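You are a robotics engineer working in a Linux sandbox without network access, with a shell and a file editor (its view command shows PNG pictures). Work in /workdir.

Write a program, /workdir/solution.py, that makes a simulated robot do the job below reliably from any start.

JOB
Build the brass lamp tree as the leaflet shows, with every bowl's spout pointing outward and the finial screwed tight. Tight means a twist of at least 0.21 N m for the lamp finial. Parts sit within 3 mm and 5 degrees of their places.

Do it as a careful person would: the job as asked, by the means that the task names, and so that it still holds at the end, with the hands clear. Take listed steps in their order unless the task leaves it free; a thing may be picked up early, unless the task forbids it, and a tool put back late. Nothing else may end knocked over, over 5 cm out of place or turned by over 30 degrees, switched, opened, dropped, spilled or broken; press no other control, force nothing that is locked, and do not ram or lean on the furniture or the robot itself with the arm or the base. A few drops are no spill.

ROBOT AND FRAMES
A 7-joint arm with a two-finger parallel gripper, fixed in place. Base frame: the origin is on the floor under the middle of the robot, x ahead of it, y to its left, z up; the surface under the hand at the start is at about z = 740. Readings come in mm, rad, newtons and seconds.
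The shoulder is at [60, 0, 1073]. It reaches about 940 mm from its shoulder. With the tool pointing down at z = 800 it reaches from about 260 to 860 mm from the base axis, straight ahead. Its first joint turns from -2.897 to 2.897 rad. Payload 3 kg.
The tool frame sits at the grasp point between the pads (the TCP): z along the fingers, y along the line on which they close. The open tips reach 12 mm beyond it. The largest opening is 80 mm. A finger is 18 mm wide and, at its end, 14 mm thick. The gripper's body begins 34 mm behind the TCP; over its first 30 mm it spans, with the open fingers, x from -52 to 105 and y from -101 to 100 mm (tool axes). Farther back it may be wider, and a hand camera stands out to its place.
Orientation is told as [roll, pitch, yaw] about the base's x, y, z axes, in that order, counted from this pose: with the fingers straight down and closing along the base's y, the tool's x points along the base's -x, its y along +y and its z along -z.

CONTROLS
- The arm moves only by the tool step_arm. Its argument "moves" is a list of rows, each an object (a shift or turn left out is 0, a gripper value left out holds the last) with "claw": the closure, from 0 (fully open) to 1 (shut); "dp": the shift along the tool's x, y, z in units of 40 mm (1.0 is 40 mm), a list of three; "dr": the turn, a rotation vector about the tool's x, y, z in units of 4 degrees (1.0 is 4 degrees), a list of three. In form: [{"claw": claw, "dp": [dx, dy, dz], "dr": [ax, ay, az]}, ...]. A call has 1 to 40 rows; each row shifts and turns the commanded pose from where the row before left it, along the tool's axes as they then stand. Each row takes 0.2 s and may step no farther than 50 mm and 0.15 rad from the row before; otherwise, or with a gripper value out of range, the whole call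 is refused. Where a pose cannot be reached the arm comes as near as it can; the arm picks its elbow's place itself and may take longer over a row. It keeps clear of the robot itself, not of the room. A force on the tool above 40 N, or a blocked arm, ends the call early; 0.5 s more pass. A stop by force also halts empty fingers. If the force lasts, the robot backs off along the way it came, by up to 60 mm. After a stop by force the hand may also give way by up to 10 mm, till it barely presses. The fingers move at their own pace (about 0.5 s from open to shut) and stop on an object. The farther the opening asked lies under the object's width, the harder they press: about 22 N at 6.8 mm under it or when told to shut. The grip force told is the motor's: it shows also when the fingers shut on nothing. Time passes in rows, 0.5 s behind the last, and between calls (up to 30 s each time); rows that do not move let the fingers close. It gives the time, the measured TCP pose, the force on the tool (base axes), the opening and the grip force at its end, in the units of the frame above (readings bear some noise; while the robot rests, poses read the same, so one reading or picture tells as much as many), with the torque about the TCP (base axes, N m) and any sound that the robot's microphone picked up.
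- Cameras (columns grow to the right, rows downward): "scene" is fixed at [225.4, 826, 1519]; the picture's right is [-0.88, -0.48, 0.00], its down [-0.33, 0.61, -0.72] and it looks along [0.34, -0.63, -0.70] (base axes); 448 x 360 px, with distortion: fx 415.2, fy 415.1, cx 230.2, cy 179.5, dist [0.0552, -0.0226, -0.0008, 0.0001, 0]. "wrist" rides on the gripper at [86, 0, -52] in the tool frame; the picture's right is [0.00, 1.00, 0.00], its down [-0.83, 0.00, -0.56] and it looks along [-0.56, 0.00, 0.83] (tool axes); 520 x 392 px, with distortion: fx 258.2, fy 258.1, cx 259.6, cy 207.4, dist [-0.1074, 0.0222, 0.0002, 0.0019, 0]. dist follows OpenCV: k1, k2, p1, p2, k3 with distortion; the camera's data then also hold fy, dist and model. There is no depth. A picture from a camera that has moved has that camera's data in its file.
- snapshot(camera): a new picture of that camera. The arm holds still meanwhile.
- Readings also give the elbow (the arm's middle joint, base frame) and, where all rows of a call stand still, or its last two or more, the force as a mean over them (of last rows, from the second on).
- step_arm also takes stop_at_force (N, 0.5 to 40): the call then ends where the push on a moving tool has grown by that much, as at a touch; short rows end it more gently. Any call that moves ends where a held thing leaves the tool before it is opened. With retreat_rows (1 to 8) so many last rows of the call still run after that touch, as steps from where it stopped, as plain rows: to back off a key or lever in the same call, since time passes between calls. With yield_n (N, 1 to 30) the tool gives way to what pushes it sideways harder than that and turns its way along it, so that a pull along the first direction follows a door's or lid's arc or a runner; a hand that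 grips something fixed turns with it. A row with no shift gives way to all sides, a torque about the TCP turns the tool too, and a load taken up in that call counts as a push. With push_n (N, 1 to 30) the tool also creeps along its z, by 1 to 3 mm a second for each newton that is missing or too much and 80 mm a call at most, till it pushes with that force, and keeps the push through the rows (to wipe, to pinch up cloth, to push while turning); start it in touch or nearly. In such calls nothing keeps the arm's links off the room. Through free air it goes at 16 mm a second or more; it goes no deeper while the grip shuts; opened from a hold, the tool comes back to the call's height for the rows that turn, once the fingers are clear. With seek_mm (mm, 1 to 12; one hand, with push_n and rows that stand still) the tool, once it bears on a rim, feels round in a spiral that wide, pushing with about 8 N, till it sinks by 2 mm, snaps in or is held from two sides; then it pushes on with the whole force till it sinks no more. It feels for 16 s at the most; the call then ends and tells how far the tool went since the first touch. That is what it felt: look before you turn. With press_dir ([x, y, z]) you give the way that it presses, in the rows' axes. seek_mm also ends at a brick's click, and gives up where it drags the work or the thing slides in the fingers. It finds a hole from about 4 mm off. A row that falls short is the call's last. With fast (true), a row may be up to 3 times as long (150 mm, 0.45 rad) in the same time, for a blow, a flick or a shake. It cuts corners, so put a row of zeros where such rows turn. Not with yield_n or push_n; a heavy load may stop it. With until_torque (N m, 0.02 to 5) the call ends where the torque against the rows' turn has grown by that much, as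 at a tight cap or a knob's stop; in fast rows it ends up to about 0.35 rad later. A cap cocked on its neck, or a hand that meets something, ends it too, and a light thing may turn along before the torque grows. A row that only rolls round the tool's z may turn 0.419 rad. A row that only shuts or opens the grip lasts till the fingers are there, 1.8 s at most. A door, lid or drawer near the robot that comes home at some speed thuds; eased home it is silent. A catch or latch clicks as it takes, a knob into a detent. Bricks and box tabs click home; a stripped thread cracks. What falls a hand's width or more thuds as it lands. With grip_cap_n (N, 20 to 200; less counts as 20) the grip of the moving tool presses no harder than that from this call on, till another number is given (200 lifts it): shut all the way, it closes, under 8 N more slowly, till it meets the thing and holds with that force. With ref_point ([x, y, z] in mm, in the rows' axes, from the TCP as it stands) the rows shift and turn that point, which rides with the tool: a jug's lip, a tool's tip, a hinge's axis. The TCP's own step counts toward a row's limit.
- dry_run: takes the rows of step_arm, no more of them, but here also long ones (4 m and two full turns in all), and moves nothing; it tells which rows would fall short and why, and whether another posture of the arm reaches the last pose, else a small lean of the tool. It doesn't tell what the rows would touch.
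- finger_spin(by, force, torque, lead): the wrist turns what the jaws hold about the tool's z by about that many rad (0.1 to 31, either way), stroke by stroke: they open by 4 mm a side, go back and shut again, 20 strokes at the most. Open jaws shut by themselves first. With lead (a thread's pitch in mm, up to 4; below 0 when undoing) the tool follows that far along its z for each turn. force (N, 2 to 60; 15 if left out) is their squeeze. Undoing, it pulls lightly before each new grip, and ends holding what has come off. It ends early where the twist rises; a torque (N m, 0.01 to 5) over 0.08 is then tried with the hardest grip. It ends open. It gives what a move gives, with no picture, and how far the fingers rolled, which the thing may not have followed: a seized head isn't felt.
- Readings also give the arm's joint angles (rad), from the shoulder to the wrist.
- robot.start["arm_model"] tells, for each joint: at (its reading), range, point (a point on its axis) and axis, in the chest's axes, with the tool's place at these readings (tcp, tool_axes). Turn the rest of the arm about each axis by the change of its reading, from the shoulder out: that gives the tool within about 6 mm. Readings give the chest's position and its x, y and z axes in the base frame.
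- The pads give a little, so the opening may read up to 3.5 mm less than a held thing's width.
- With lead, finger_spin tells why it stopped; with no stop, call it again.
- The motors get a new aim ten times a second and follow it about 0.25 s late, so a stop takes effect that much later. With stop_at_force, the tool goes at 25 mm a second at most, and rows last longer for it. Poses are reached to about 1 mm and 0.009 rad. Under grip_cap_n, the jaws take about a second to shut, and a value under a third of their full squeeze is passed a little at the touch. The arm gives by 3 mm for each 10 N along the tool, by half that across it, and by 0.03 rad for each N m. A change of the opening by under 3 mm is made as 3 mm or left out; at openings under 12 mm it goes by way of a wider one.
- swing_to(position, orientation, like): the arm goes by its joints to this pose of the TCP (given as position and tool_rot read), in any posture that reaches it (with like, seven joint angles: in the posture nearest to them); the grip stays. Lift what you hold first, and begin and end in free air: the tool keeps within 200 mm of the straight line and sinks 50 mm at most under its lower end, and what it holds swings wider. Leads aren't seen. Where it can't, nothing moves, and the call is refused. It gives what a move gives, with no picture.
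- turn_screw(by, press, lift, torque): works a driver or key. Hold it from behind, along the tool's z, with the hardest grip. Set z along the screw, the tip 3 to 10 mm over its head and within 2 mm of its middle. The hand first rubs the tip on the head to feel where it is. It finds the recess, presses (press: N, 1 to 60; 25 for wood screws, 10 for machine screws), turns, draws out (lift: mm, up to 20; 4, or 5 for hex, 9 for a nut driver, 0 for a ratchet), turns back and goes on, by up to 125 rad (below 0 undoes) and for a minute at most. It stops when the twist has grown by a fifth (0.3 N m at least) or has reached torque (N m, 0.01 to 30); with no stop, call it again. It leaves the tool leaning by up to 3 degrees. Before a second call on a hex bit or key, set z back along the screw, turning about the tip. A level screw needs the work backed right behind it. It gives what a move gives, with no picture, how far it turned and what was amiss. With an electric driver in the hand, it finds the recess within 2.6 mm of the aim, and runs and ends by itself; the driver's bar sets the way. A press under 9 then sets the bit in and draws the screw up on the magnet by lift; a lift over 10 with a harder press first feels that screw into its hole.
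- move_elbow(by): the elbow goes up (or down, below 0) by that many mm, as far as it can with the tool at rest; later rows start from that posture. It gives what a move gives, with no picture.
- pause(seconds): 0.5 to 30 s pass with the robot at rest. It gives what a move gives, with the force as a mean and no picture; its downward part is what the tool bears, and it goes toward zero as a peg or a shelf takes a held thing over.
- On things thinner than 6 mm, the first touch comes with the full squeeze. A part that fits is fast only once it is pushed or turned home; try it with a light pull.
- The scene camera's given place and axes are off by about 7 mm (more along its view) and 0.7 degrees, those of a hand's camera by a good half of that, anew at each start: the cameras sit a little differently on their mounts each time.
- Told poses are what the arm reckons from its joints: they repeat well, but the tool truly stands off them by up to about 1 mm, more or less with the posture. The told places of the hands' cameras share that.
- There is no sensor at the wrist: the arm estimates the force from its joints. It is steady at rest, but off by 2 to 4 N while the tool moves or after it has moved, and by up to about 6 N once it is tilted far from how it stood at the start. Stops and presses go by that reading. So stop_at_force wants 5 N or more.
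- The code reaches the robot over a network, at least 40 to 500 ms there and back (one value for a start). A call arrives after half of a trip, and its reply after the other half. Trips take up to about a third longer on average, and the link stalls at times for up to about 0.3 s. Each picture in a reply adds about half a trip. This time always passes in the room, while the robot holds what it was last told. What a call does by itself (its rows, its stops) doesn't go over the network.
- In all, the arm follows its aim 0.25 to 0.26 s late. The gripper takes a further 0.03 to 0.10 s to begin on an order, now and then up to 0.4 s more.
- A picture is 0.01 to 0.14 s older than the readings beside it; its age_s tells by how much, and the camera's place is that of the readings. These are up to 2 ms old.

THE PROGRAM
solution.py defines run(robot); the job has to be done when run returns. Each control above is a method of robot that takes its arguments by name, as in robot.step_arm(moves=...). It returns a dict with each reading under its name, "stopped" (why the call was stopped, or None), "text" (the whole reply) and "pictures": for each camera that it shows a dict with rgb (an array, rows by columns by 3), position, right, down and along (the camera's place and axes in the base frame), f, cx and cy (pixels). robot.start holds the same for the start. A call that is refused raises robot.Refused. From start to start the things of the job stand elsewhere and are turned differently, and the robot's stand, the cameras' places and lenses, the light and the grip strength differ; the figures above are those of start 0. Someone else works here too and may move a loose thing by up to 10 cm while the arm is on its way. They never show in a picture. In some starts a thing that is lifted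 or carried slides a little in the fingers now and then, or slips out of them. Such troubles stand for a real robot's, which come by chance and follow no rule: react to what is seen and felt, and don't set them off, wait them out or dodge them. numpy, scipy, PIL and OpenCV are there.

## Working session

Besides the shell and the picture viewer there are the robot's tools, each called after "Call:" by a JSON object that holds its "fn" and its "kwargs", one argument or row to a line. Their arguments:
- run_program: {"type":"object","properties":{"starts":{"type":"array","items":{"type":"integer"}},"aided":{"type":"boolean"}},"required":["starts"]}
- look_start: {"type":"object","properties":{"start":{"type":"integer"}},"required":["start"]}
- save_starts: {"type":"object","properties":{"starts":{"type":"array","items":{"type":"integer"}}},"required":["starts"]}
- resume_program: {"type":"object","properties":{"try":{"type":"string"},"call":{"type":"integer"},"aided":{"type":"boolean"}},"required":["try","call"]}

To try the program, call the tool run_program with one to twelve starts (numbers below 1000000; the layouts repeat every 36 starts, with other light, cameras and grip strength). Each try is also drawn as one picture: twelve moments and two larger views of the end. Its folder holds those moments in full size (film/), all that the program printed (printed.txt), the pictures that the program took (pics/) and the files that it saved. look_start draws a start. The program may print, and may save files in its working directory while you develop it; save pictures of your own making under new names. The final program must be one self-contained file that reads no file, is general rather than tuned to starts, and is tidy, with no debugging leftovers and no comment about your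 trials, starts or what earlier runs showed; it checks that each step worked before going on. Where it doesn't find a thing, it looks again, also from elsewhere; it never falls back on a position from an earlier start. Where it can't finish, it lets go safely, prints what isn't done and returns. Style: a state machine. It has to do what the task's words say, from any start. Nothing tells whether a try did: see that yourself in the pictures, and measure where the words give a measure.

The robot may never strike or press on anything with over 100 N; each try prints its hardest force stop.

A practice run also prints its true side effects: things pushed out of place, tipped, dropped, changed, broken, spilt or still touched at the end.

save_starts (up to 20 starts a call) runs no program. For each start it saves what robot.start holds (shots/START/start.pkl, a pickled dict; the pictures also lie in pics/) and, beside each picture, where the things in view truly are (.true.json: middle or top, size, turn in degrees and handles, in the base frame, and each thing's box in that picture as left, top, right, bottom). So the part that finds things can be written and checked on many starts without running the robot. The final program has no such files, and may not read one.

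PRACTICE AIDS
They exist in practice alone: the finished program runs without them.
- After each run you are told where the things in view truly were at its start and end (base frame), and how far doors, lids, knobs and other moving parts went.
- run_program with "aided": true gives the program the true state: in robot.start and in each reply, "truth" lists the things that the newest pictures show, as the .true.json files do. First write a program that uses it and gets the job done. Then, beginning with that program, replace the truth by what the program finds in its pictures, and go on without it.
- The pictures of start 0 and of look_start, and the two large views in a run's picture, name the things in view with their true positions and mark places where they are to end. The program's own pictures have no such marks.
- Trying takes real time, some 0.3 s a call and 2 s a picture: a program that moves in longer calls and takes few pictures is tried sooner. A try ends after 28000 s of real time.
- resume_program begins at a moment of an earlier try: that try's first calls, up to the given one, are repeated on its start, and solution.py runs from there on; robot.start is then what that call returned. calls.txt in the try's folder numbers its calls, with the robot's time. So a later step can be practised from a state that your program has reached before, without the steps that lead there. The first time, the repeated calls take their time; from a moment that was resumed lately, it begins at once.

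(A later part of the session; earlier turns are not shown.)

Call:
{"fn": "run_program", "kwargs": {
  "starts": [0,1,2,6,9,10,12,21],
  "aided": true
}}

```text
start 0: the program ran to its end; ended at 1976 s after 931 calls; force stops 0; side effects: none; picture: runs/026_start0/film.png
truly, at the start (base frame, mm): lamp tree foot middle [732.0, 121.0, 842.0], turned 177.0 degrees; brass lamp bowl middle [518.0, 385.0, 753.0], turned -92.0 degrees; brass lamp bowl middle [511.0, 282.0, 753.0], turned -94.0 degrees; brass lamp bowl middle [471.0, 473.0, 753.0], turned 165.0 degrees; brass lamp bowl middle [611.0, 305.0, 759.0], turned -69.0 degrees; copper lamp bowl middle [496.0, -24.0, 753.0], turned 115.0 degrees; copper lamp bowl middle [551.0, -221.0, 748.0], turned -24.0 degrees; copper lamp bowl middle [470.0, -135.0, 753.0], turned -39.0 degrees; copper lamp bowl middle [465.0, -313.0, 753.0], turned -121.0 degrees; wide lamp cross middle [758.0, 349.0, 769.0], turned 3.0 degrees; lamp stem middle [848.0, -3.0, 765.0], turned 83.0 degrees; narrow lamp cross middle [833.0, -263.0, 768.0], turned 117.0 degrees; lamp finial middle [710.0, 1.0, 754.0], turned 40.0 degrees; copper bowl board middle [705.0, -185.0, 748.0], turned -90.0 degrees
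truly, at the end (base frame, mm): lamp tree foot middle [731.0, 120.0, 842.0], turned 173.0 degrees; brass lamp bowl middle [640.0, 135.0, 845.0], turned -98.0 degrees; brass lamp bowl middle [746.0, 211.0, 845.0], turned 173.0 degrees; brass lamp bowl middle [717.0, 29.0, 845.0], turned -9.0 degrees; brass lamp bowl middle [822.0, 105.0, 845.0], turned 79.0 degrees; copper lamp bowl middle [782.0, 159.0, 921.0], turned 128.0 degrees; copper lamp bowl middle [693.0, 171.0, 921.0], turned -140.0 degrees; copper lamp bowl middle [681.0, 82.0, 921.0], turned -52.0 degrees; copper lamp bowl middle [770.0, 70.0, 921.0], turned 39.0 degrees; wide lamp cross middle [731.0, 120.0, 843.0], turned 171.0 degrees; lamp stem middle [731.0, 120.0, 881.0], turned -74.0 degrees; narrow lamp cross middle [731.0, 120.0, 918.0], turned -53.0 degrees; lamp finial middle [731.0, 120.0, 956.0], turned -100.0 degrees
The lamp tree is built and its finial is tight.
clock 1976 {'survey': 7, 'examine': 23, 'pick': 19, 'adjust': 1, 'recover': 1}

start 1: the program ran to its end; ended at 1688 s after 808 calls; force stops 0; side effects: none; picture: runs/026_start1/film.png
truly, at the start (base frame, mm): lamp tree foot middle [614.0, 33.0, 842.0], turned 84.0 degrees; brass lamp bowl middle [465.0, 522.0, 749.0], turned 159.0 degrees; brass lamp bowl middle [519.0, 329.0, 759.0], turned 85.0 degrees; brass lamp bowl middle [396.0, 375.0, 753.0], turned 145.0 degrees; brass lamp bowl middle [456.0, 243.0, 754.0], turned 83.0 degrees; copper lamp bowl middle [475.0, -77.0, 749.0], turned -165.0 degrees; copper lamp bowl middle [345.0, -327.0, 753.0], turned -114.0 degrees; copper lamp bowl middle [321.0, -163.0, 753.0], turned -151.0 degrees; copper lamp bowl middle [535.0, -394.0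, 751.0], turned 111.0 degrees; wide lamp cross middle [715.0, 413.0, 769.0], turned -2.0 degrees; lamp stem middle [763.0, -54.0, 756.0], turned -36.0 degrees; narrow lamp cross middle [755.0, -307.0, 766.0], turned -64.0 degrees; lamp finial middle [652.0, -47.0, 752.0], turned -51.0 degrees; brass bowl board middle [605.0, 365.0, 748.0], turned -90.0 degrees
truly, at the end (base frame, mm): lamp tree foot middle [614.0, 33.0, 842.0], turned 82.0 degrees; brass lamp bowl middle [627.0, 123.0, 845.0], turned 173.0 degrees; brass lamp bowl middle [522.0, 46.0, 845.0], turned -97.0 degrees; brass lamp bowl middle [600.0, -58.0, 845.0], turned -8.0 degrees; brass lamp bowl middle [705.0, 19.0, 845.0], turned 82.0 degrees; copper lamp bowl middle [577.0, 84.0, 921.0], turned -144.0 degrees; copper lamp bowl middle [562.0, -4.0, 921.0], turned -54.0 degrees; copper lamp bowl middle [665.0, 69.0, 921.0], turned 126.0 degrees; copper lamp bowl middle [651.0, -19.0, 921.0], turned 37.0 degrees; wide lamp cross middle [613.0, 33.0, 843.0], turned -98.0 degrees; lamp stem middle [613.0, 32.0, 881.0], turned -133.0 degrees; narrow lamp cross middle [614.0, 33.0, 918.0], turned -55.0 degrees; lamp finial middle [614.0, 33.0, 956.0], turned 175.0 degrees
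The lamp tree is built and its finial is tight.
clock 1688 {'survey': 5, 'examine': 22, 'pick': 19, 'adjust': 0, 'recover': 1}

start 2: the program ran to its end; ended at 1719 s after 821 calls; force stops 0; side effects: none; picture: runs/026_start2/film.png
truly, at the start (base frame, mm): lamp tree foot middle [580.0, -423.0, 842.0], turned 45.0 degrees; brass lamp bowl middle [684.0, -43.0, 753.0], turned 167.0 degrees; brass lamp bowl middle [574.0, -106.0, 753.0], turned 130.0 degrees; brass lamp bowl middle [603.0, 26.0, 753.0], turned -121.0 degrees; brass lamp bowl middle [648.0, -216.0, 759.0], turned -114.0 degrees; copper lamp bowl middle [406.0, -440.0, 750.0], turned -165.0 degrees; copper lamp bowl middle [205.0, -676.0, 752.0], turned 41.0 degrees; copper lamp bowl middle [342.0, -403.0, 753.0], turned -108.0 degrees; copper lamp bowl middle [246.0, -470.0, 753.0], turned -79.0 degrees; wide lamp cross middle [813.0, -255.0, 769.0], turned -90.0 degrees; lamp stem middle [466.0, -558.0, 781.0], turned 74.0 degrees; narrow lamp cross middle [399.0, -728.0, 768.0], turned -119.0 degrees; lamp finial middle [495.0, -641.0, 782.0], turned 43.0 degrees
truly, at the end (base frame, mm): lamp tree foot middle [580.0, -423.0, 842.0], turned 44.0 degrees; brass lamp bowl middle [644.0, -489.0, 845.0], turned 45.0 degrees; brass lamp bowl middle [646.0, -358.0, 845.0], turned 135.0 degrees; brass lamp bowl middle [516.0, -357.0, 845.0], turned -135.0 degrees; brass lamp bowl middle [514.0, -487.0, 845.0], turned -46.0 degrees; copper lamp bowl middle [643.0, -424.0, 921.0], turned 88.0 degrees; copper lamp bowl middle [581.0, -359.0, 921.0], turned 179.0 degrees; copper lamp bowl middle [517.0, -422.0, 921.0], turned -92.0 degrees; copper lamp bowl middle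 [579.0, -486.0, 921.0], turned -1.0 degrees; wide lamp cross middle [580.0, -423.0, 843.0], turned 134.0 degrees; lamp stem middle [580.0, -423.0, 881.0], turned -157.0 degrees; narrow lamp cross middle [580.0, -423.0, 918.0], turned 89.0 degrees; lamp finial middle [580.0, -423.0, 956.0], turned -160.0 degrees
The lamp tree is built and its finial is tight.
clock 1719 {'survey': 6, 'examine': 22, 'pick': 15, 'adjust': 0, 'recover': 3}

start 6: the program ran to its end; ended at 10056 s after 4730 calls; force stops 2, the hardest at 40 N; side effects: none; picture: runs/026_start6/film.png
truly, at the start (base frame, mm): lamp tree foot middle [630.0, 134.0, 842.0], turned 138.0 degrees; brass lamp bowl middle [360.0, 374.0, 753.0], turned 158.0 degrees; brass lamp bowl middle [393.0, 256.0, 753.0], turned 39.0 degrees; brass lamp bowl middle [367.0, 459.0, 753.0], turned 178.0 degrees; brass lamp bowl middle [511.0, 305.0, 759.0], turned -69.0 degrees; copper lamp bowl middle [492.0, 12.0, 753.0], turned 64.0 degrees; copper lamp bowl middle [432.0, -123.0, 753.0], turned 86.0 degrees; copper lamp bowl middle [346.0, -62.0, 753.0], turned 37.0 degrees; copper lamp bowl middle [536.0, -225.0, 759.0], turned 85.0 degrees; wide lamp cross middle [655.0, 395.0, 769.0], turned -45.0 degrees; lamp stem middle [641.0, -81.0, 781.0], turned 129.0 degrees; narrow lamp cross middle [722.0, -336.0, 767.0], turned -119.0 degrees; lamp finial middle [711.0, -29.0, 752.0], turned 138.0 degrees; copper bowl board middle [623.0, -190.0, 748.0], turned -90.0 degrees
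truly, at the end (base frame, mm): lamp tree foot middle [638.0, 139.0, 842.0], turned 119.0 degrees; brass lamp bowl middle [363.0, 373.0, 754.0], turned 129.0 degrees; brass lamp bowl middle [578.0, 96.0, 755.0], turned -63.0 degrees; brass lamp bowl middle [746.0, 203.0, 753.0], turned -171.0 degrees; copper lamp bowl middle [443.0, 228.0, 748.0], turned -125.0 degrees; copper lamp bowl middle [767.0, 165.0, 753.0], turned 134.0 degrees; copper lamp bowl middle [709.0, 205.0, 748.0], turned 130.0 degrees; wide lamp cross middle [638.0, 140.0, 843.0], turned -151.0 degrees; narrow lamp cross middle [638.0, 139.0, 918.0], turned -16.0 degrees; brass bowl board middle [605.0, 415.0, 748.0], turned -90.0 degrees
Not finished: gave up finding all parts.
Not mounted: 4 x brass bowl, 4 x copper bowl, 1 x finial
The finial is not screwed tight.
clock 10055 {'survey': 35, 'examine': 292, 'pick': 20, 'adjust': 0, 'recover': 17}

start 9: the program ran to its end; ended at 3083 s after 1504 calls; force stops 0; side effects: none; picture: runs/026_start9/film.png
truly, at the start (base frame, mm): lamp tree foot middle [569.0, 81.0, 842.0], turned -175.0 degrees; brass lamp bowl middle [511.0, 402.0, 759.0], turned -104.0 degrees; brass lamp bowl middle [519.0, 329.0, 759.0], turned 85.0 degrees; brass lamp bowl middle [467.0, 525.0, 753.0], turned 102.0 degrees; brass lamp bowl middle [364.0, 265.0, 753.0], turned -67.0 degrees; copper lamp bowl middle [375.0, -138.0, 753.0], turned -143.0 degrees; copper lamp bowl middle [381.0, -308.0, 753.0], turned 163.0 degrees; copper lamp bowl middle [504.0, -394.0, 753.0], turned 62.0 degrees; copper lamp bowl middle [518.0, -271.0, 759.0], turned 85.0 degrees; wide lamp cross middle [706.0, 417.0, 769.0], turned 25.0 degrees; lamp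 stem middle [678.0, -47.0, 765.0], turned -120.0 degrees; narrow lamp cross middle [684.0, -256.0, 768.0], turned -94.0 degrees; lamp finial middle [749.0, 165.0, 754.0], turned 0.0 degrees; copper bowl board middle [605.0, -235.0, 748.0], turned -90.0 degrees
truly, at the end (base frame, mm): lamp tree foot middle [569.0, 81.0, 842.0], turned -175.0 degrees; brass lamp bowl middle [579.0, -10.0, 845.0], turned 6.0 degrees; brass lamp bowl middle [661.0, 91.0, 845.0], turned 97.0 degrees; brass lamp bowl middle [560.0, 172.0, 845.0], turned -175.0 degrees; brass lamp bowl middle [478.0, 72.0, 845.0], turned -85.0 degrees; copper lamp bowl middle [529.0, 32.0, 921.0], turned -40.0 degrees; copper lamp bowl middle [609.0, 130.0, 921.0], turned 141.0 degrees; copper lamp bowl middle [619.0, 41.0, 921.0], turned 52.0 degrees; copper lamp bowl middle [520.0, 121.0, 921.0], turned -129.0 degrees; wide lamp cross middle [570.0, 81.0, 843.0], turned -174.0 degrees; lamp stem middle [569.0, 81.0, 881.0], turned -27.0 degrees; narrow lamp cross middle [569.0, 81.0, 918.0], turned -129.0 degrees; lamp finial middle [569.0, 81.0, 956.0], turned -15.0 degrees
The lamp tree is built and its finial is tight.
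clock 3083 {'survey': 17, 'examine': 42, 'pick': 25, 'adjust': 0, 'recover': 5}

start 10: the program ran to its end; ended at 2852 s after 1429 calls; force stops 0; side effects: none; picture: runs/026_start10/film.png
truly, at the start (base frame, mm): lamp tree foot middle [612.0, -6.0, 842.0], turned -180.0 degrees; brass lamp bowl middle [483.0, 495.0, 749.0], turned 163.0 degrees; brass lamp bowl middle [465.0, 110.0, 753.0], turned 107.0 degrees; brass lamp bowl middle [402.0, 361.0, 753.0], turned -134.0 degrees; brass lamp bowl middle [418.0, 249.0, 753.0], turned 65.0 degrees; copper lamp bowl middle [512.0, -177.0, 759.0], turned -82.0 degrees; copper lamp bowl middle [450.0, -188.0, 748.0], turned -125.0 degrees; copper lamp bowl middle [450.0, -299.0, 748.0], turned -178.0 degrees; copper lamp bowl middle [385.0, -133.0, 753.0], turned 37.0 degrees; wide lamp cross middle [657.0, 333.0, 769.0], turned -1.0 degrees; lamp stem middle [688.0, -152.0, 781.0], turned 163.0 degrees; narrow lamp cross middle [587.0, -308.0, 768.0], turned -89.0 degrees; lamp finial middle [748.0, -85.0, 754.0], turned -84.0 degrees; copper bowl board middle [605.0, -285.0, 748.0], turned -90.0 degrees
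truly, at the end (base frame, mm): lamp tree foot middle [612.0, -6.0, 842.0], turned -180.0 degrees; brass lamp bowl middle [704.0, -6.0, 846.0], turned 91.0 degrees; brass lamp bowl middle [520.0, -6.0, 845.0], turned -91.0 degrees; brass lamp bowl middle [611.0, 86.0, 846.0], turned -179.0 degrees; brass lamp bowl middle [612.0, -98.0, 845.0], turned 1.0 degrees; copper lamp bowl middle [567.0, -50.0, 921.0], turned -45.0 degrees; copper lamp bowl middle [566.0, 40.0, 921.0], turned -134.0 degrees; copper lamp bowl middle [352.0, 372.0, 759.0], turned 173.0 degrees; copper lamp bowl middle [656.0, -50.0, 921.0], turned 45.0 degrees; wide lamp cross middle [612.0, -6.0, 843.0], turned -180.0 degrees; lamp stem middle [611.0, -6.0, 881.0], turned -123.0 degrees; narrow lamp cross middle [611.0, -5.0, 918.0], turned -45.0 degrees; lamp finial middle [339.0, -379.0, 755.0], turned 30.0 degrees; lamp tree leaflet middle [894.0, 100.0, 873.0], turned -89.0 degrees; copper bowl board middle [605.0, -285.0, 748.0], turned -90.0 degrees; brass bowl board middle [605.0, 315.0, 748.0], turned -90.0 degrees
Not finished: gave up finding all parts.
Not mounted: 1 x copper bowl, 1 x finial
The finial is not screwed tight.
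clock 2851 {'survey': 16, 'examine': 52, 'pick': 16, 'adjust': 0, 'recover': 3}

start 12: the program ran to its end; ended at 1831 s after 926 calls; force stops 0; side effects: none; picture: runs/026_start12/film.png
truly, at the start (base frame, mm): lamp tree foot middle [604.0, 94.0, 842.0], turned 101.0 degrees; brass lamp bowl middle [566.0, 427.0, 759.0], turned -104.0 degrees; brass lamp bowl middle [464.0, 495.0, 753.0], turned -56.0 degrees; brass lamp bowl middle [404.0, 372.0, 753.0], turned 104.0 degrees; brass lamp bowl middle [438.0, 278.0, 753.0], turned 118.0 degrees; copper lamp bowl middle [428.0, -138.0, 753.0], turned 86.0 degrees; copper lamp bowl middle [562.0, -344.0, 759.0], turned -69.0 degrees; copper lamp bowl middle [443.0, -220.0, 753.0], turned -10.0 degrees; copper lamp bowl middle [430.0, -265.0, 753.0], turned 168.0 degrees; wide lamp cross middle [738.0, 471.0, 769.0], turned -100.0 degrees; lamp stem middle [777.0, -70.0, 765.0], turned -53.0 degrees; narrow lamp cross middle [713.0, -347.0, 768.0], turned -74.0 degrees; lamp finial middle [638.0, -72.0, 754.0], turned -175.0 degrees
truly, at the end (base frame, mm): lamp tree foot middle [604.0, 93.0, 842.0], turned 100.0 degrees; brass lamp bowl middle [694.0, 109.0, 845.0], turned 101.0 degrees; brass lamp bowl middle [588.0, 184.0, 845.0], turned -171.0 degrees; brass lamp bowl middle [513.0, 78.0, 845.0], turned -81.0 degrees; brass lamp bowl middle [619.0, 3.0, 845.0], turned 11.0 degrees; copper lamp bowl middle [641.0, 145.0, 921.0], turned 145.0 degrees; copper lamp bowl middle [567.0, 42.0, 921.0], turned -35.0 degrees; copper lamp bowl middle [655.0, 56.0, 921.0], turned 54.0 degrees; copper lamp bowl middle [552.0, 130.0, 921.0], turned -126.0 degrees; wide lamp cross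 middle [603.0, 93.0, 843.0], turned 10.0 degrees; lamp stem middle [603.0, 94.0, 881.0], turned 83.0 degrees; narrow lamp cross middle [604.0, 94.0, 918.0], turned -126.0 degrees; lamp finial middle [604.0, 93.0, 956.0], turned -43.0 degrees
The lamp tree is built and its finial is tight.
clock 1831 {'survey': 6, 'examine': 21, 'pick': 22, 'adjust': 3, 'recover': 0}

start 21: the program ran to its end; ended at 1299 s after 574 calls; force stops 0; side effects: none; picture: runs/026_start21/film.png
truly, at the start (base frame, mm): lamp tree foot middle [660.0, 32.0, 842.0], turned 158.0 degrees; brass lamp bowl middle [451.0, 392.0, 753.0], turned 122.0 degrees; brass lamp bowl middle [569.0, 279.0, 759.0], turned 85.0 degrees; brass lamp bowl middle [437.0, 266.0, 753.0], turned -50.0 degrees; brass lamp bowl middle [505.0, 170.0, 749.0], turned -11.0 degrees; copper lamp bowl middle [465.0, -195.0, 753.0], turned -88.0 degrees; copper lamp bowl middle [354.0, -177.0, 753.0], turned 171.0 degrees; copper lamp bowl middle [562.0, -248.0, 759.0], turned -104.0 degrees; copper lamp bowl middle [390.0, -291.0, 753.0], turned -133.0 degrees; wide lamp cross middle [722.0, 381.0, 769.0], turned -1.0 degrees; lamp stem middle [653.0, -81.0, 756.0], turned 1.0 degrees; narrow lamp cross middle [707.0, -286.0, 768.0], turned -85.0 degrees; lamp finial middle [798.0, -168.0, 770.0], turned -34.0 degrees
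truly, at the end (base frame, mm): lamp tree foot middle [659.0, 32.0, 842.0], turned 156.0 degrees; brass lamp bowl middle [576.0, 70.0, 845.0], turned -114.0 degrees; brass lamp bowl middle [622.0, -52.0, 845.0], turned -24.0 degrees; brass lamp bowl middle [697.0, 116.0, 845.0], turned 157.0 degrees; brass lamp bowl middle [743.0, -5.0, 845.0], turned 67.0 degrees; copper lamp bowl middle [683.0, -27.0, 921.0], turned 22.0 degrees; copper lamp bowl middle [718.0, 56.0, 921.0], turned 111.0 degrees; copper lamp bowl middle [601.0, 9.0, 921.0], turned -68.0 degrees; copper lamp bowl middle [636.0, 91.0, 921.0], turned -158.0 degrees; wide lamp cross middle [660.0, 32.0, 843.0], turned 156.0 degrees; lamp stem middle [660.0, 32.0, 881.0], turned -12.0 degrees; narrow lamp cross middle [660.0, 32.0, 918.0], turned 22.0 degrees; lamp finial middle [659.0, 32.0, 956.0], turned -79.0 degrees
The lamp tree is built and its finial is tight.
clock 1299 {'survey': 1, 'examine': 13, 'pick': 15, 'adjust': 0, 'recover': 0}
```

```bash
cd /workdir; ls; wc -l src/*.py; ls runs | tail -20
```

```text
dev
pics
runs
scenes
shots
solution.py
src
start0
tab.py
tab2.py
v
    13 src/00_head.py
    75 src/10_geometry.py
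   162 src/20_shapes.py
   116 src/25_kinds.py
   238 src/30_vision.py
   144 src/50_arm.py
   111 src/60_room.py
   170 src/65_scene.py
   289 src/66_finding.py
   211 src/70_travel.py
   192 src/75_planner.py
   478 src/80_builder.py
  2199 total
016_start8
017_start4
018_start4
019_start4
020_start4
021_start0
022_start4
023_start4
024_start4
025_start0
025_start13
025_start5
026_start0
026_start1
026_start10
026_start12
026_start2
026_start21
026_start6
026_start9
```

```bash
cd /workdir; cat src/00_head.py src/10_geometry.py src/20_shapes.py src/25_kinds.py
```

```text
"""Builds the brass lamp tree: wide cross, brass bowls, stem, narrow cross, copper bowls, finial."""
import collections
import contextlib
import copy
import functools
import itertools
import typing

import cv2
import numpy as np
from scipy.spatial import ConvexHull
from scipy.spatial.transform import Rotation

# --------------------------------------------------------------------------
# Geometry. Lengths are in mm, angles in rad, a pose is a 4 x 4 matrix.
# --------------------------------------------------------------------------
DEG = np.pi / 180
EX, EY, EZ = np.eye(3)


def unit(v):
    return v / np.maximum(np.linalg.norm(v, axis=-1, keepdims=True), 1e-9)


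def turn(vector):
    """Rotation matrix of a rotation vector."""
    return cv2.Rodrigues(np.asarray(vector, float))[0]


def turn_vector(matrix):
    return Rotation.from_matrix(matrix).as_rotvec()


def pose(position=(0, 0, 0), axes=np.eye(3)):
    result = np.eye(4)
    result[:3, :3], result[:3, 3] = axes, position
    return result


def spin(angle, axis=EZ):
    return pose(axes=turn(axis * angle))


def inverse(frame):
    return pose(-frame[:3, :3].T @ frame[:3, 3], frame[:3, :3].T)


def apply(frame, points):
    return np.asarray(points, float) @ frame[:3, :3].T + frame[:3, 3]


def shifted(frame, shift):
    return pose(frame[:3, 3] + shift, frame[:3, :3])


def turned(frame, vector, pivot):
    """The frame turned by a rotation vector about a point."""
    axes = turn(vector)
    return pose(pivot + axes @ (frame[:3, 3] - pivot), axes @ frame[:3, :3])


def heading(vector):
    return np.arctan2(vector[1], vector[0])


def level(angle):
    """Horizontal unit vector of a heading."""
    return np.array([np.cos(angle), np.sin(angle), 0.0])


def wrap(angle, period=2 * np.pi):
    return (angle + period / 2) % period - period / 2


def tilt(frame):
    return np.arccos(np.clip(frame[2, 2], -1, 1))


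def gap(a, b):
    """Distance and angle between two poses."""
    return np.linalg.norm(a[:3, 3] - b[:3, 3]), np.linalg.norm(turn_vector(a[:3, :3] @ b[:3, :3].T))


def between(a, b, share):
    axes = turn(share * turn_vector(b[:3, :3] @ a[:3, :3].T)) @ a[:3, :3]
    return pose(a[:3, 3] + share * (b[:3, 3] - a[:3, 3]), axes)


# --------------------------------------------------------------------------
# Shapes of the things, as convex pieces plus the creases that show on them.
# --------------------------------------------------------------------------
SHOULDER, ROD_TOP = 90.0, 204.0     # heights on the foot
RING_TOP, PEG = 12.0, 10.0          # height of a cross's rings, length of a bowl's peg


def circle(radius, z, count=32):
    angles = np.arange(count + 1) * 2 * np.pi / count
    radius *= 1 + (np.pi / count) ** 2 / 3
    return np.c_[radius * np.cos(angles), radius * np.sin(angles), np.full(count + 1, z)]


def square(half, z):
    return np.array([[1, 1, 0], [-1, 1, 0], [-1, -1, 0], [1, -1, 0], [1, 1, 0]]) * half + EZ * z


def lathe(*profile, count=32):
    return np.vstack([circle(radius, z, count)[:-1] for radius, z in profile])


def tube(start, end, radius):
    """A round bar between two points of the xz plane."""
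    start, end = np.array([start[0], 0, start[1]]), np.array([end[0], 0, end[1]])
    along = unit(end - start)
    ring = circle(radius, 0, 10)[:-1] @ np.array([np.cross(EY, along), EY, along])
    return np.vstack([start + ring, end + ring])


def cuboid(low, high):
    return np.array(list(itertools.product(*zip(low, high))), float)


class Shape:
    def __init__(self, pieces, creases=()):
        """Creases are pairs of a polyline and the way it faces (None: seen from all sides)."""
        self.points, self.creases = np.vstack(pieces or [line for line, _ in creases]), creases
        ends = np.cumsum([0] + [len(piece) for piece in pieces])
        self.pieces = [np.arange(a, b) for a, b in zip(ends, ends[1:])]
        self.middle = (self.points.min(0) + self.points.max(0)) / 2
        self.radius = np.linalg.norm(self.points - self.middle, axis=1).max()

    def marks(self, eye):
        """The lines that show within the outline, seen from a point of the shape's frame."""
        return [line for line, facing in self.creases if facing is None or unit(eye - line.mean(0)) @ facing > 0.15]

    @functools.cache
    def skin(self, spacing=4.0):
        """Points spread over the surface."""
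        spread = []
        for piece in self.pieces:
            points = self.points[piece]
            for a, b, c in points[ConvexHull(points).simplices]:
                count = int(np.linalg.norm([b - a, c - a, c - b], axis=1).max() / (0.75 * spacing)) + 1
                u, v = np.mgrid[:count + 1, :count + 1].reshape(2, -1, 1) / count
                spread.append((a + u * (b - a) + v * (c - a))[(u + v)[:, 0] <= 1])
        spread = np.vstack(spread)
        spread = spread[np.argsort(-np.linalg.norm(spread - self.middle, axis=1))]
        return spread[np.unique(np.round(spread / spacing), axis=0, return_index=True)[1]]


@functools.cache
def rod_shape(bottom):
    """The foot's rod, as far as it stands over a height."""
    thread = lathe((2.8, max(bottom, 186)), (2.8, ROD_TOP - 1), (2, ROD_TOP), count=12)
    if bottom > 180:
        return Shape([thread])
    corners = [(np.array([corner + (bottom + 5) * EZ, corner + 180 * EZ]), unit(corner)) for corner in square(3.95, 0)[:4]]
    return Shape([thread, np.vstack([square(4, bottom), square(4, 182.5), square(2.3, 188.5)])], corners)


def foot_shape():
    rod = rod_shape(SHOULDER)
    base = [lathe((73.1, 7.3), (73.1, 8.3), (55, 16), (19, 48), count=48), lathe((10, 52), (19, 74), (11, 84)),
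            lathe((15, 87.5), (15, SHOULDER)), cuboid((-4, -4, 84), (4, 4, SHOULDER + 3))]
    return Shape(base + [rod.points[piece] for piece in rod.pieces], rod.creases + [(circle(15, SHOULDER), EZ)])


def cross_shape(span, height, bends, hole_turn):
    pieces = [lathe((13.1, 0), (13.1, height), count=24), lathe((13, 10), (14.3, 12), (13, 14), count=24)]
    creases = [(circle(13, height), EZ), (apply(spin(hole_turn), square(4.15, height)), EZ)]
    path = [(12, 5), (bends[0], 8.8), (bends[1], 3.9), (span - 7, 5.8)]
    for quarter in range(4):
        arm = spin(quarter * np.pi / 2)
        ring = arm @ pose((span, 0, 0))
        pieces += [apply(arm, tube(a, b, 3.05)) for a, b in zip(path, path[1:])]
        pieces += [apply(ring, lathe((7.6, 0.7), (9, 10), (9, RING_TOP), count=20))]
        creases += [(apply(ring, circle(9, RING_TOP, 20)), EZ), (apply(ring, circle(4.2, RING_TOP - 1, 16)), EZ)]
    return Shape(pieces, creases)


class BowlShape(Shape):
    """The origin is the tip of the peg, and the spout points along x."""
    HEIGHTS = np.array([10, 12, 15, 19, 24, 26.8])
    WICK_RADIUS = 1.35

    def __init__(self, radii, spout):
        self.radii, self.spout, rim = np.array(radii), spout, radii[-1]
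        start, knee, tip = (-3.3, 2.7, 16.5), (0.52 * rim, 0, 17.7), (rim + spout - 1.3, 0, 28.2)
        self.wick = [np.linspace(start, knee, 9), np.linspace(knee, tip, 11)[:-1]]
        sectors = [(-12, -6, 0, 6, 12), (12, 20), (20, 30), (30, 45), (-12, -20), (-20, -30), (-30, -45)]
        pieces = [lathe(*zip(radii, self.HEIGHTS)), lathe((2.4, 0), (3.9, 2), (3.9, PEG + 1), count=16),
                  tube(self.wick[1][6, ::2], tip[::2], self.WICK_RADIUS)]
        pieces += [np.vstack([self.meridian(a * DEG) for a in sector] + [[12 * EZ, 26 * EZ]]) for sector in sectors]
        self.lip = np.array([self.meridian(a * DEG)[-1] for a in range(9, 352, 6)])
        inner_lip = self.lip + 1.2 * np.cross(EZ, unit(np.gradient(self.lip, axis=0))) + 0.2 * EZ
        along = unit(np.subtract(tip, knee))
        wick_end = apply(pose(tip, np.c_[np.cross(EY, along), EY, along]), circle(self.WICK_RADIUS, 0, 8))
        super().__init__(pieces, [(inner_lip, EZ), (wick_end, along)])

    def meridian(self, angle):
        bulge = self.spout * np.exp(-(wrap(angle) / (19 * DEG)) ** 2) * ((self.HEIGHTS - PEG) / 17) ** 1.7
        return (self.radii + bulge)[:, None] * level(angle) + self.HEIGHTS[:, None] * EZ

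    def marks(self, eye):
        lines = super().marks(eye)
        if unit(eye - 27 * EZ)[2] > 0.15:
            near = unit(self.lip * [1, 1, 0]) @ unit(eye - 27 * EZ) > 0.3
            lines += [pair for pair, both in zip(np.stack([self.lip[:-1], self.lip[1:]], 1), near[:-1] & near[1:]) if both]
            for run in self.wick:
                rays = eye - run
                at_rim = run + rays * (27 - run[:, 2:]) / rays[:, 2:]
                room = self.radii[-1] - 2 + self.spout * np.exp(-(heading(at_rim.T) / (19 * DEG)) ** 2)
                aside = unit(np.cross(run[-1] - run[0], rays[0])) * self.WICK_RADIUS
                shown = run[np.linalg.norm(at_rim[:, :2], axis=1) < room]
                lines += [shown + aside, shown - aside] if len(shown) > 1 else []
        return lines


def stem_shape():
    return Shape([lathe((13, 0), (14, 2), (10, 7.3)),
                  lathe((10, 7.3), (14.6, 15), (16, 25), (14.6, 35), (10, 42.7)),
                  lathe((10, 42.7), (14, 48), (13, 50))],
                 [(circle(radius, z), side) for radius in (13, 6.75) for z, side in ((0, -EZ), (50, EZ))])


def finial_shape():
    return Shape([lathe((12.4, 0), (12.4, 3), (9.5, 5)),
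                  lathe((9.5, 5), (14.5, 9), (14.5, 20.3), (7.7, 27)),
                  lathe((7.7, 27), (11, 29.6), (5.3, 31.6), count=24),
                  lathe((5.3, 31.6), (8, 38.4), (4.4, 46), (0.4, 52), count=20)],
                 [(circle(12.4, 0), -EZ)])


def finger_shape(width):
    """Both fingers in the tool frame, at an opening."""
    pieces = [cuboid((-9, 0, -6.5), (9, 14.4, 11)),
              np.vstack([cuboid((-9, 8, -6.5), (9, 15.7, -6)), cuboid((-10.5, 16, -23), (10.5, 25.3, -22))]),
              cuboid((-10.5, 1, -36), (10.5, 25.3, -20))]
    edges = np.array([[(8.6, 13.17, 9.91), (5.76, 2.17, 11.71)], [(8.91, 14.31, 8.05), (9.02, 14.35, -5.34)],
                      [(9.14, 16.44, -7.45), (10.34, 24.56, -21.51)], [(10.48, 25.31, -24.08), (10.56, 25.21, -30.2)],
                      [(9.04, 9.36, 7.2), (9.0, 9.46, -4.88)], [(-8.95, 6.82, -6.02), (-8.88, 1.44, -5.44)],
                      [(-9.07, 8.78, -7.43), (-9.59, 12.36, -13.85)], [(8.11, 7.96, -6.31), (-7.06, 8.05, -6.17)]])
    sides = [np.array([1, side, 1]) for side in (1, -1)]
    out = EY * width / 2
    return (Shape([(piece + out) * side for piece in pieces for side in sides]),
            Shape([], [((edge + out) * side, None) for edge in edges for side in sides]))


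FOOT_SHAPE = foot_shape()


# --------------------------------------------------------------------------
# The kinds of part: how they can lie, and how the hand can hold them.
# --------------------------------------------------------------------------
TOOL_DOWN = np.diag([-1.0, 1.0, -1.0])


def hand(position, side, lean=0.0):
    """A tool pose with the camera towards the heading 'side'. A lean above 0 lifts the camera's side."""
    return pose(position, turn(EZ * (side + np.pi)) @ turn(EY * lean) @ TOOL_DOWN)


class Grasp(typing.NamedTuple):
    tool: np.ndarray    # the tool's pose in the part's frame
    width: float        # of the part between the pads
    cost: float


def grasps(height, width, sides, leans, backs=(0,), cost=0.0):
    """Grasps across a part's axis. The tool may stand back, so that it holds nearer its tips."""
    return [Grasp(hand(EZ * height, side * DEG, lean * DEG) @ pose(-EZ * back), width, cost + back / 12)
            for side in sides for lean in leans for back in backs]


def pinch(shape, tool):
    """The grasp that the pads get on a shape from a tool pose. It costs the more, the more it relies on friction."""
    points = apply(inverse(tool), shape.skin(1.2))
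    beyond = np.maximum(np.abs(points[:, 0]) - 8, np.abs(points[:, 2] - 2) - 8.5)
    between_pads, around = points[beyond < 0], points[beyond < 3]
    if not len(between_pads):
        return Grasp(tool, 0, np.inf)
    low, high = between_pads[:, 1].min(), between_pads[:, 1].max()
    left, right = between_pads[between_pads[:, 1] < low + 0.4], between_pads[between_pads[:, 1] > high - 0.4]
    askew = np.linalg.norm(left[:, None, ::2] - right[:, ::2], axis=2).min() / (high - low + 1)
    slope = max(around[:, 1].max() - high, low - around[:, 1].min()) / 3
    return Grasp(tool @ pose(EY * (high + low) / 2), np.ceil((high - low) / 2 - 0.3) * 2, (askew / 0.2) ** 2 + (slope / 0.5) ** 2)


class Kind:
    def __init__(self, name, shape, holds, waist, tilts=(0,), symmetry=0, metal='brass', count=1, seat=0.0):
        """Waist: the height at which it is best held. Tilts: those it comes to rest at. Symmetry: so many equal
        turns about its axis, 0 if it is round. Seat: its height on the foot, or on the cross that carries it."""
        self.name, self.shape, self.holds, self.tilts = name, shape, holds, np.array(tilts) * DEG
        self.waist, self.symmetry, self.metal, self.count, self.seat = waist, symmetry, metal, count, seat
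        self.boxes = np.array([[shape.points.min(0), shape.points.max(0)]])

    def lowest(self, frame):
        return apply(frame, self.shape.points)[:, 2].min()

    def resting(self, spot, side, lying, roll=0.0):
        """Its pose on a spot of a level surface, with its top tilted by 'lying' towards the heading 'side'."""
        frame = spin(side) @ spin(lying, EY) @ spin(roll)
        middle = apply(frame, self.shape.middle * EZ)
        return shifted(frame, spot - [middle[0], middle[1], self.lowest(frame)])

    def rests(self):
        """All the ways it may rest at the origin, in coarse steps."""
        rolls = np.arange(0, 360, 20) * DEG / self.symmetry if self.symmetry else [0]
        return [self.resting(np.zeros(3), side * DEG, lying, roll) for lying in self.tilts
                for side in (range(0, 360, 20) if np.sin(lying) > 0.1 else [0]) for roll in rolls]

    def alone(self):
        """The part as an obstacle in its own frame."""
        return Obstacle(self.shape.skin(), 0.8, 4)

    def pinches(self, frame):
        """Grasps from above at any angle to its axis: good enough to take it out of a tight spot."""
        waist = apply(frame, EZ * self.waist)
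        holds = [pinch(self.shape, inverse(frame) @ hand(waist, side * DEG, lean * DEG) @ spin(roll * DEG, EX) @ pose(-EZ * back))
                 for side in range(0, 360, 10) for lean in range(-25, 46, 10) for roll in range(-20, 21, 10) for back in (1, 4, 7)]
        return [hold._replace(cost=hold.cost + 2) for hold in holds if hold.cost < 2.5]

    def turned_by(self, a, b):
        """How far two of its poses are turned against each other, its symmetry aside."""
        if not self.symmetry:
            return np.arccos(np.clip(a[:3, 2] @ b[:3, 2], -1, 1))
        return min(gap(a @ spin(2 * np.pi * k / self.symmetry), b)[1] for k in range(self.symmetry))


class Cross(Kind):
    def __init__(self, name, span, height, bends, hole_turn, seat):
        leans = (-25, -12, 0, 15, 30, 40, 45, 50, 55)
        holds = grasps(20, 28, range(45, 360, 90), leans) + grasps(height + 1, 26, range(0, 360, 15), leans, cost=1.2)
        super().__init__(name, cross_shape(span, height, bends, hole_turn), holds, height - 4, symmetry=4, seat=seat)
        self.span, self.hole_turn, reach = span, hole_turn, span + 9
        self.boxes = np.array([[(-reach, -9, 0), (reach, 9, RING_TOP)], [(-9, -reach, 0), (9, reach, RING_TOP)],
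                               [(-13, -13, 0), (13, 13, height)]])


class Bowl(Kind):
    def __init__(self, metal, radii, spout, tipped, cross):
        shape, holds = BowlShape(radii, spout), []
        for side in range(0, 360, 10):
            upright, on_spout = pinch(shape, hand(EZ * 22, side * DEG)), min((wrap(side, 180) / 52) ** 4, 2.5)
            holds += [Grasp(shifted(hold.tool, upright.tool[:3, 3]), hold.width, hold.cost + on_spout + (hold.tool[:2, 2] ** 2).sum())
                      for hold in grasps(0, upright.width, [side], range(-60, 61, 10), (0, 4))]
        super().__init__(metal + ' bowl', shape, holds, 22, (0, tipped, 180), 1, metal, 4, RING_TOP - PEG)
        self.cross = cross
        self.peg_holds = [Grasp(hand(EZ * 3.5, side * DEG, lean * DEG) @ pose((-6 * np.sign(lean), 0, -9)), 8, 0)
                          for side in range(0, 360, 15) for lean in (-130, -125, -120, 140, 145, 150)]


FOOT = Kind('foot', FOOT_SHAPE, [], 0, symmetry=4)
WIDE = Cross('wide cross', 88, 26, (33.7, 61.6), 0, seat=SHOULDER)
BRASS = Bowl('brass', (8.4, 14.2, 18.5, 20.2, 20.7, 20.7), 8, 43, WIDE)
STEM = Kind('stem', stem_shape(), grasps(25, 32, range(0, 360, 15), range(-140, 141, 10), (0, 4)), 25, (0, 90), seat=116)
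NARROW = Cross('narrow cross', 60, 24, (25.6, 41), np.pi / 4, seat=166)
COPPER = Bowl('copper', (7.9, 12.1, 15.1, 17.1, 17.4, 17.2), 7.1, 50, NARROW)
FINIAL = Kind('finial', finial_shape(), grasps(15, 29, range(0, 360, 15), range(-140, 141, 5), (0, 4, 7)),
              15, (0, 90, 110), seat=196)
FINIAL_HOME = 190.0     # its height once it is screwed down
THREAD_PITCH = 1.0
KINDS = (WIDE, BRASS, STEM, NARROW, COPPER, FINIAL)     # in the leaflet's order
```

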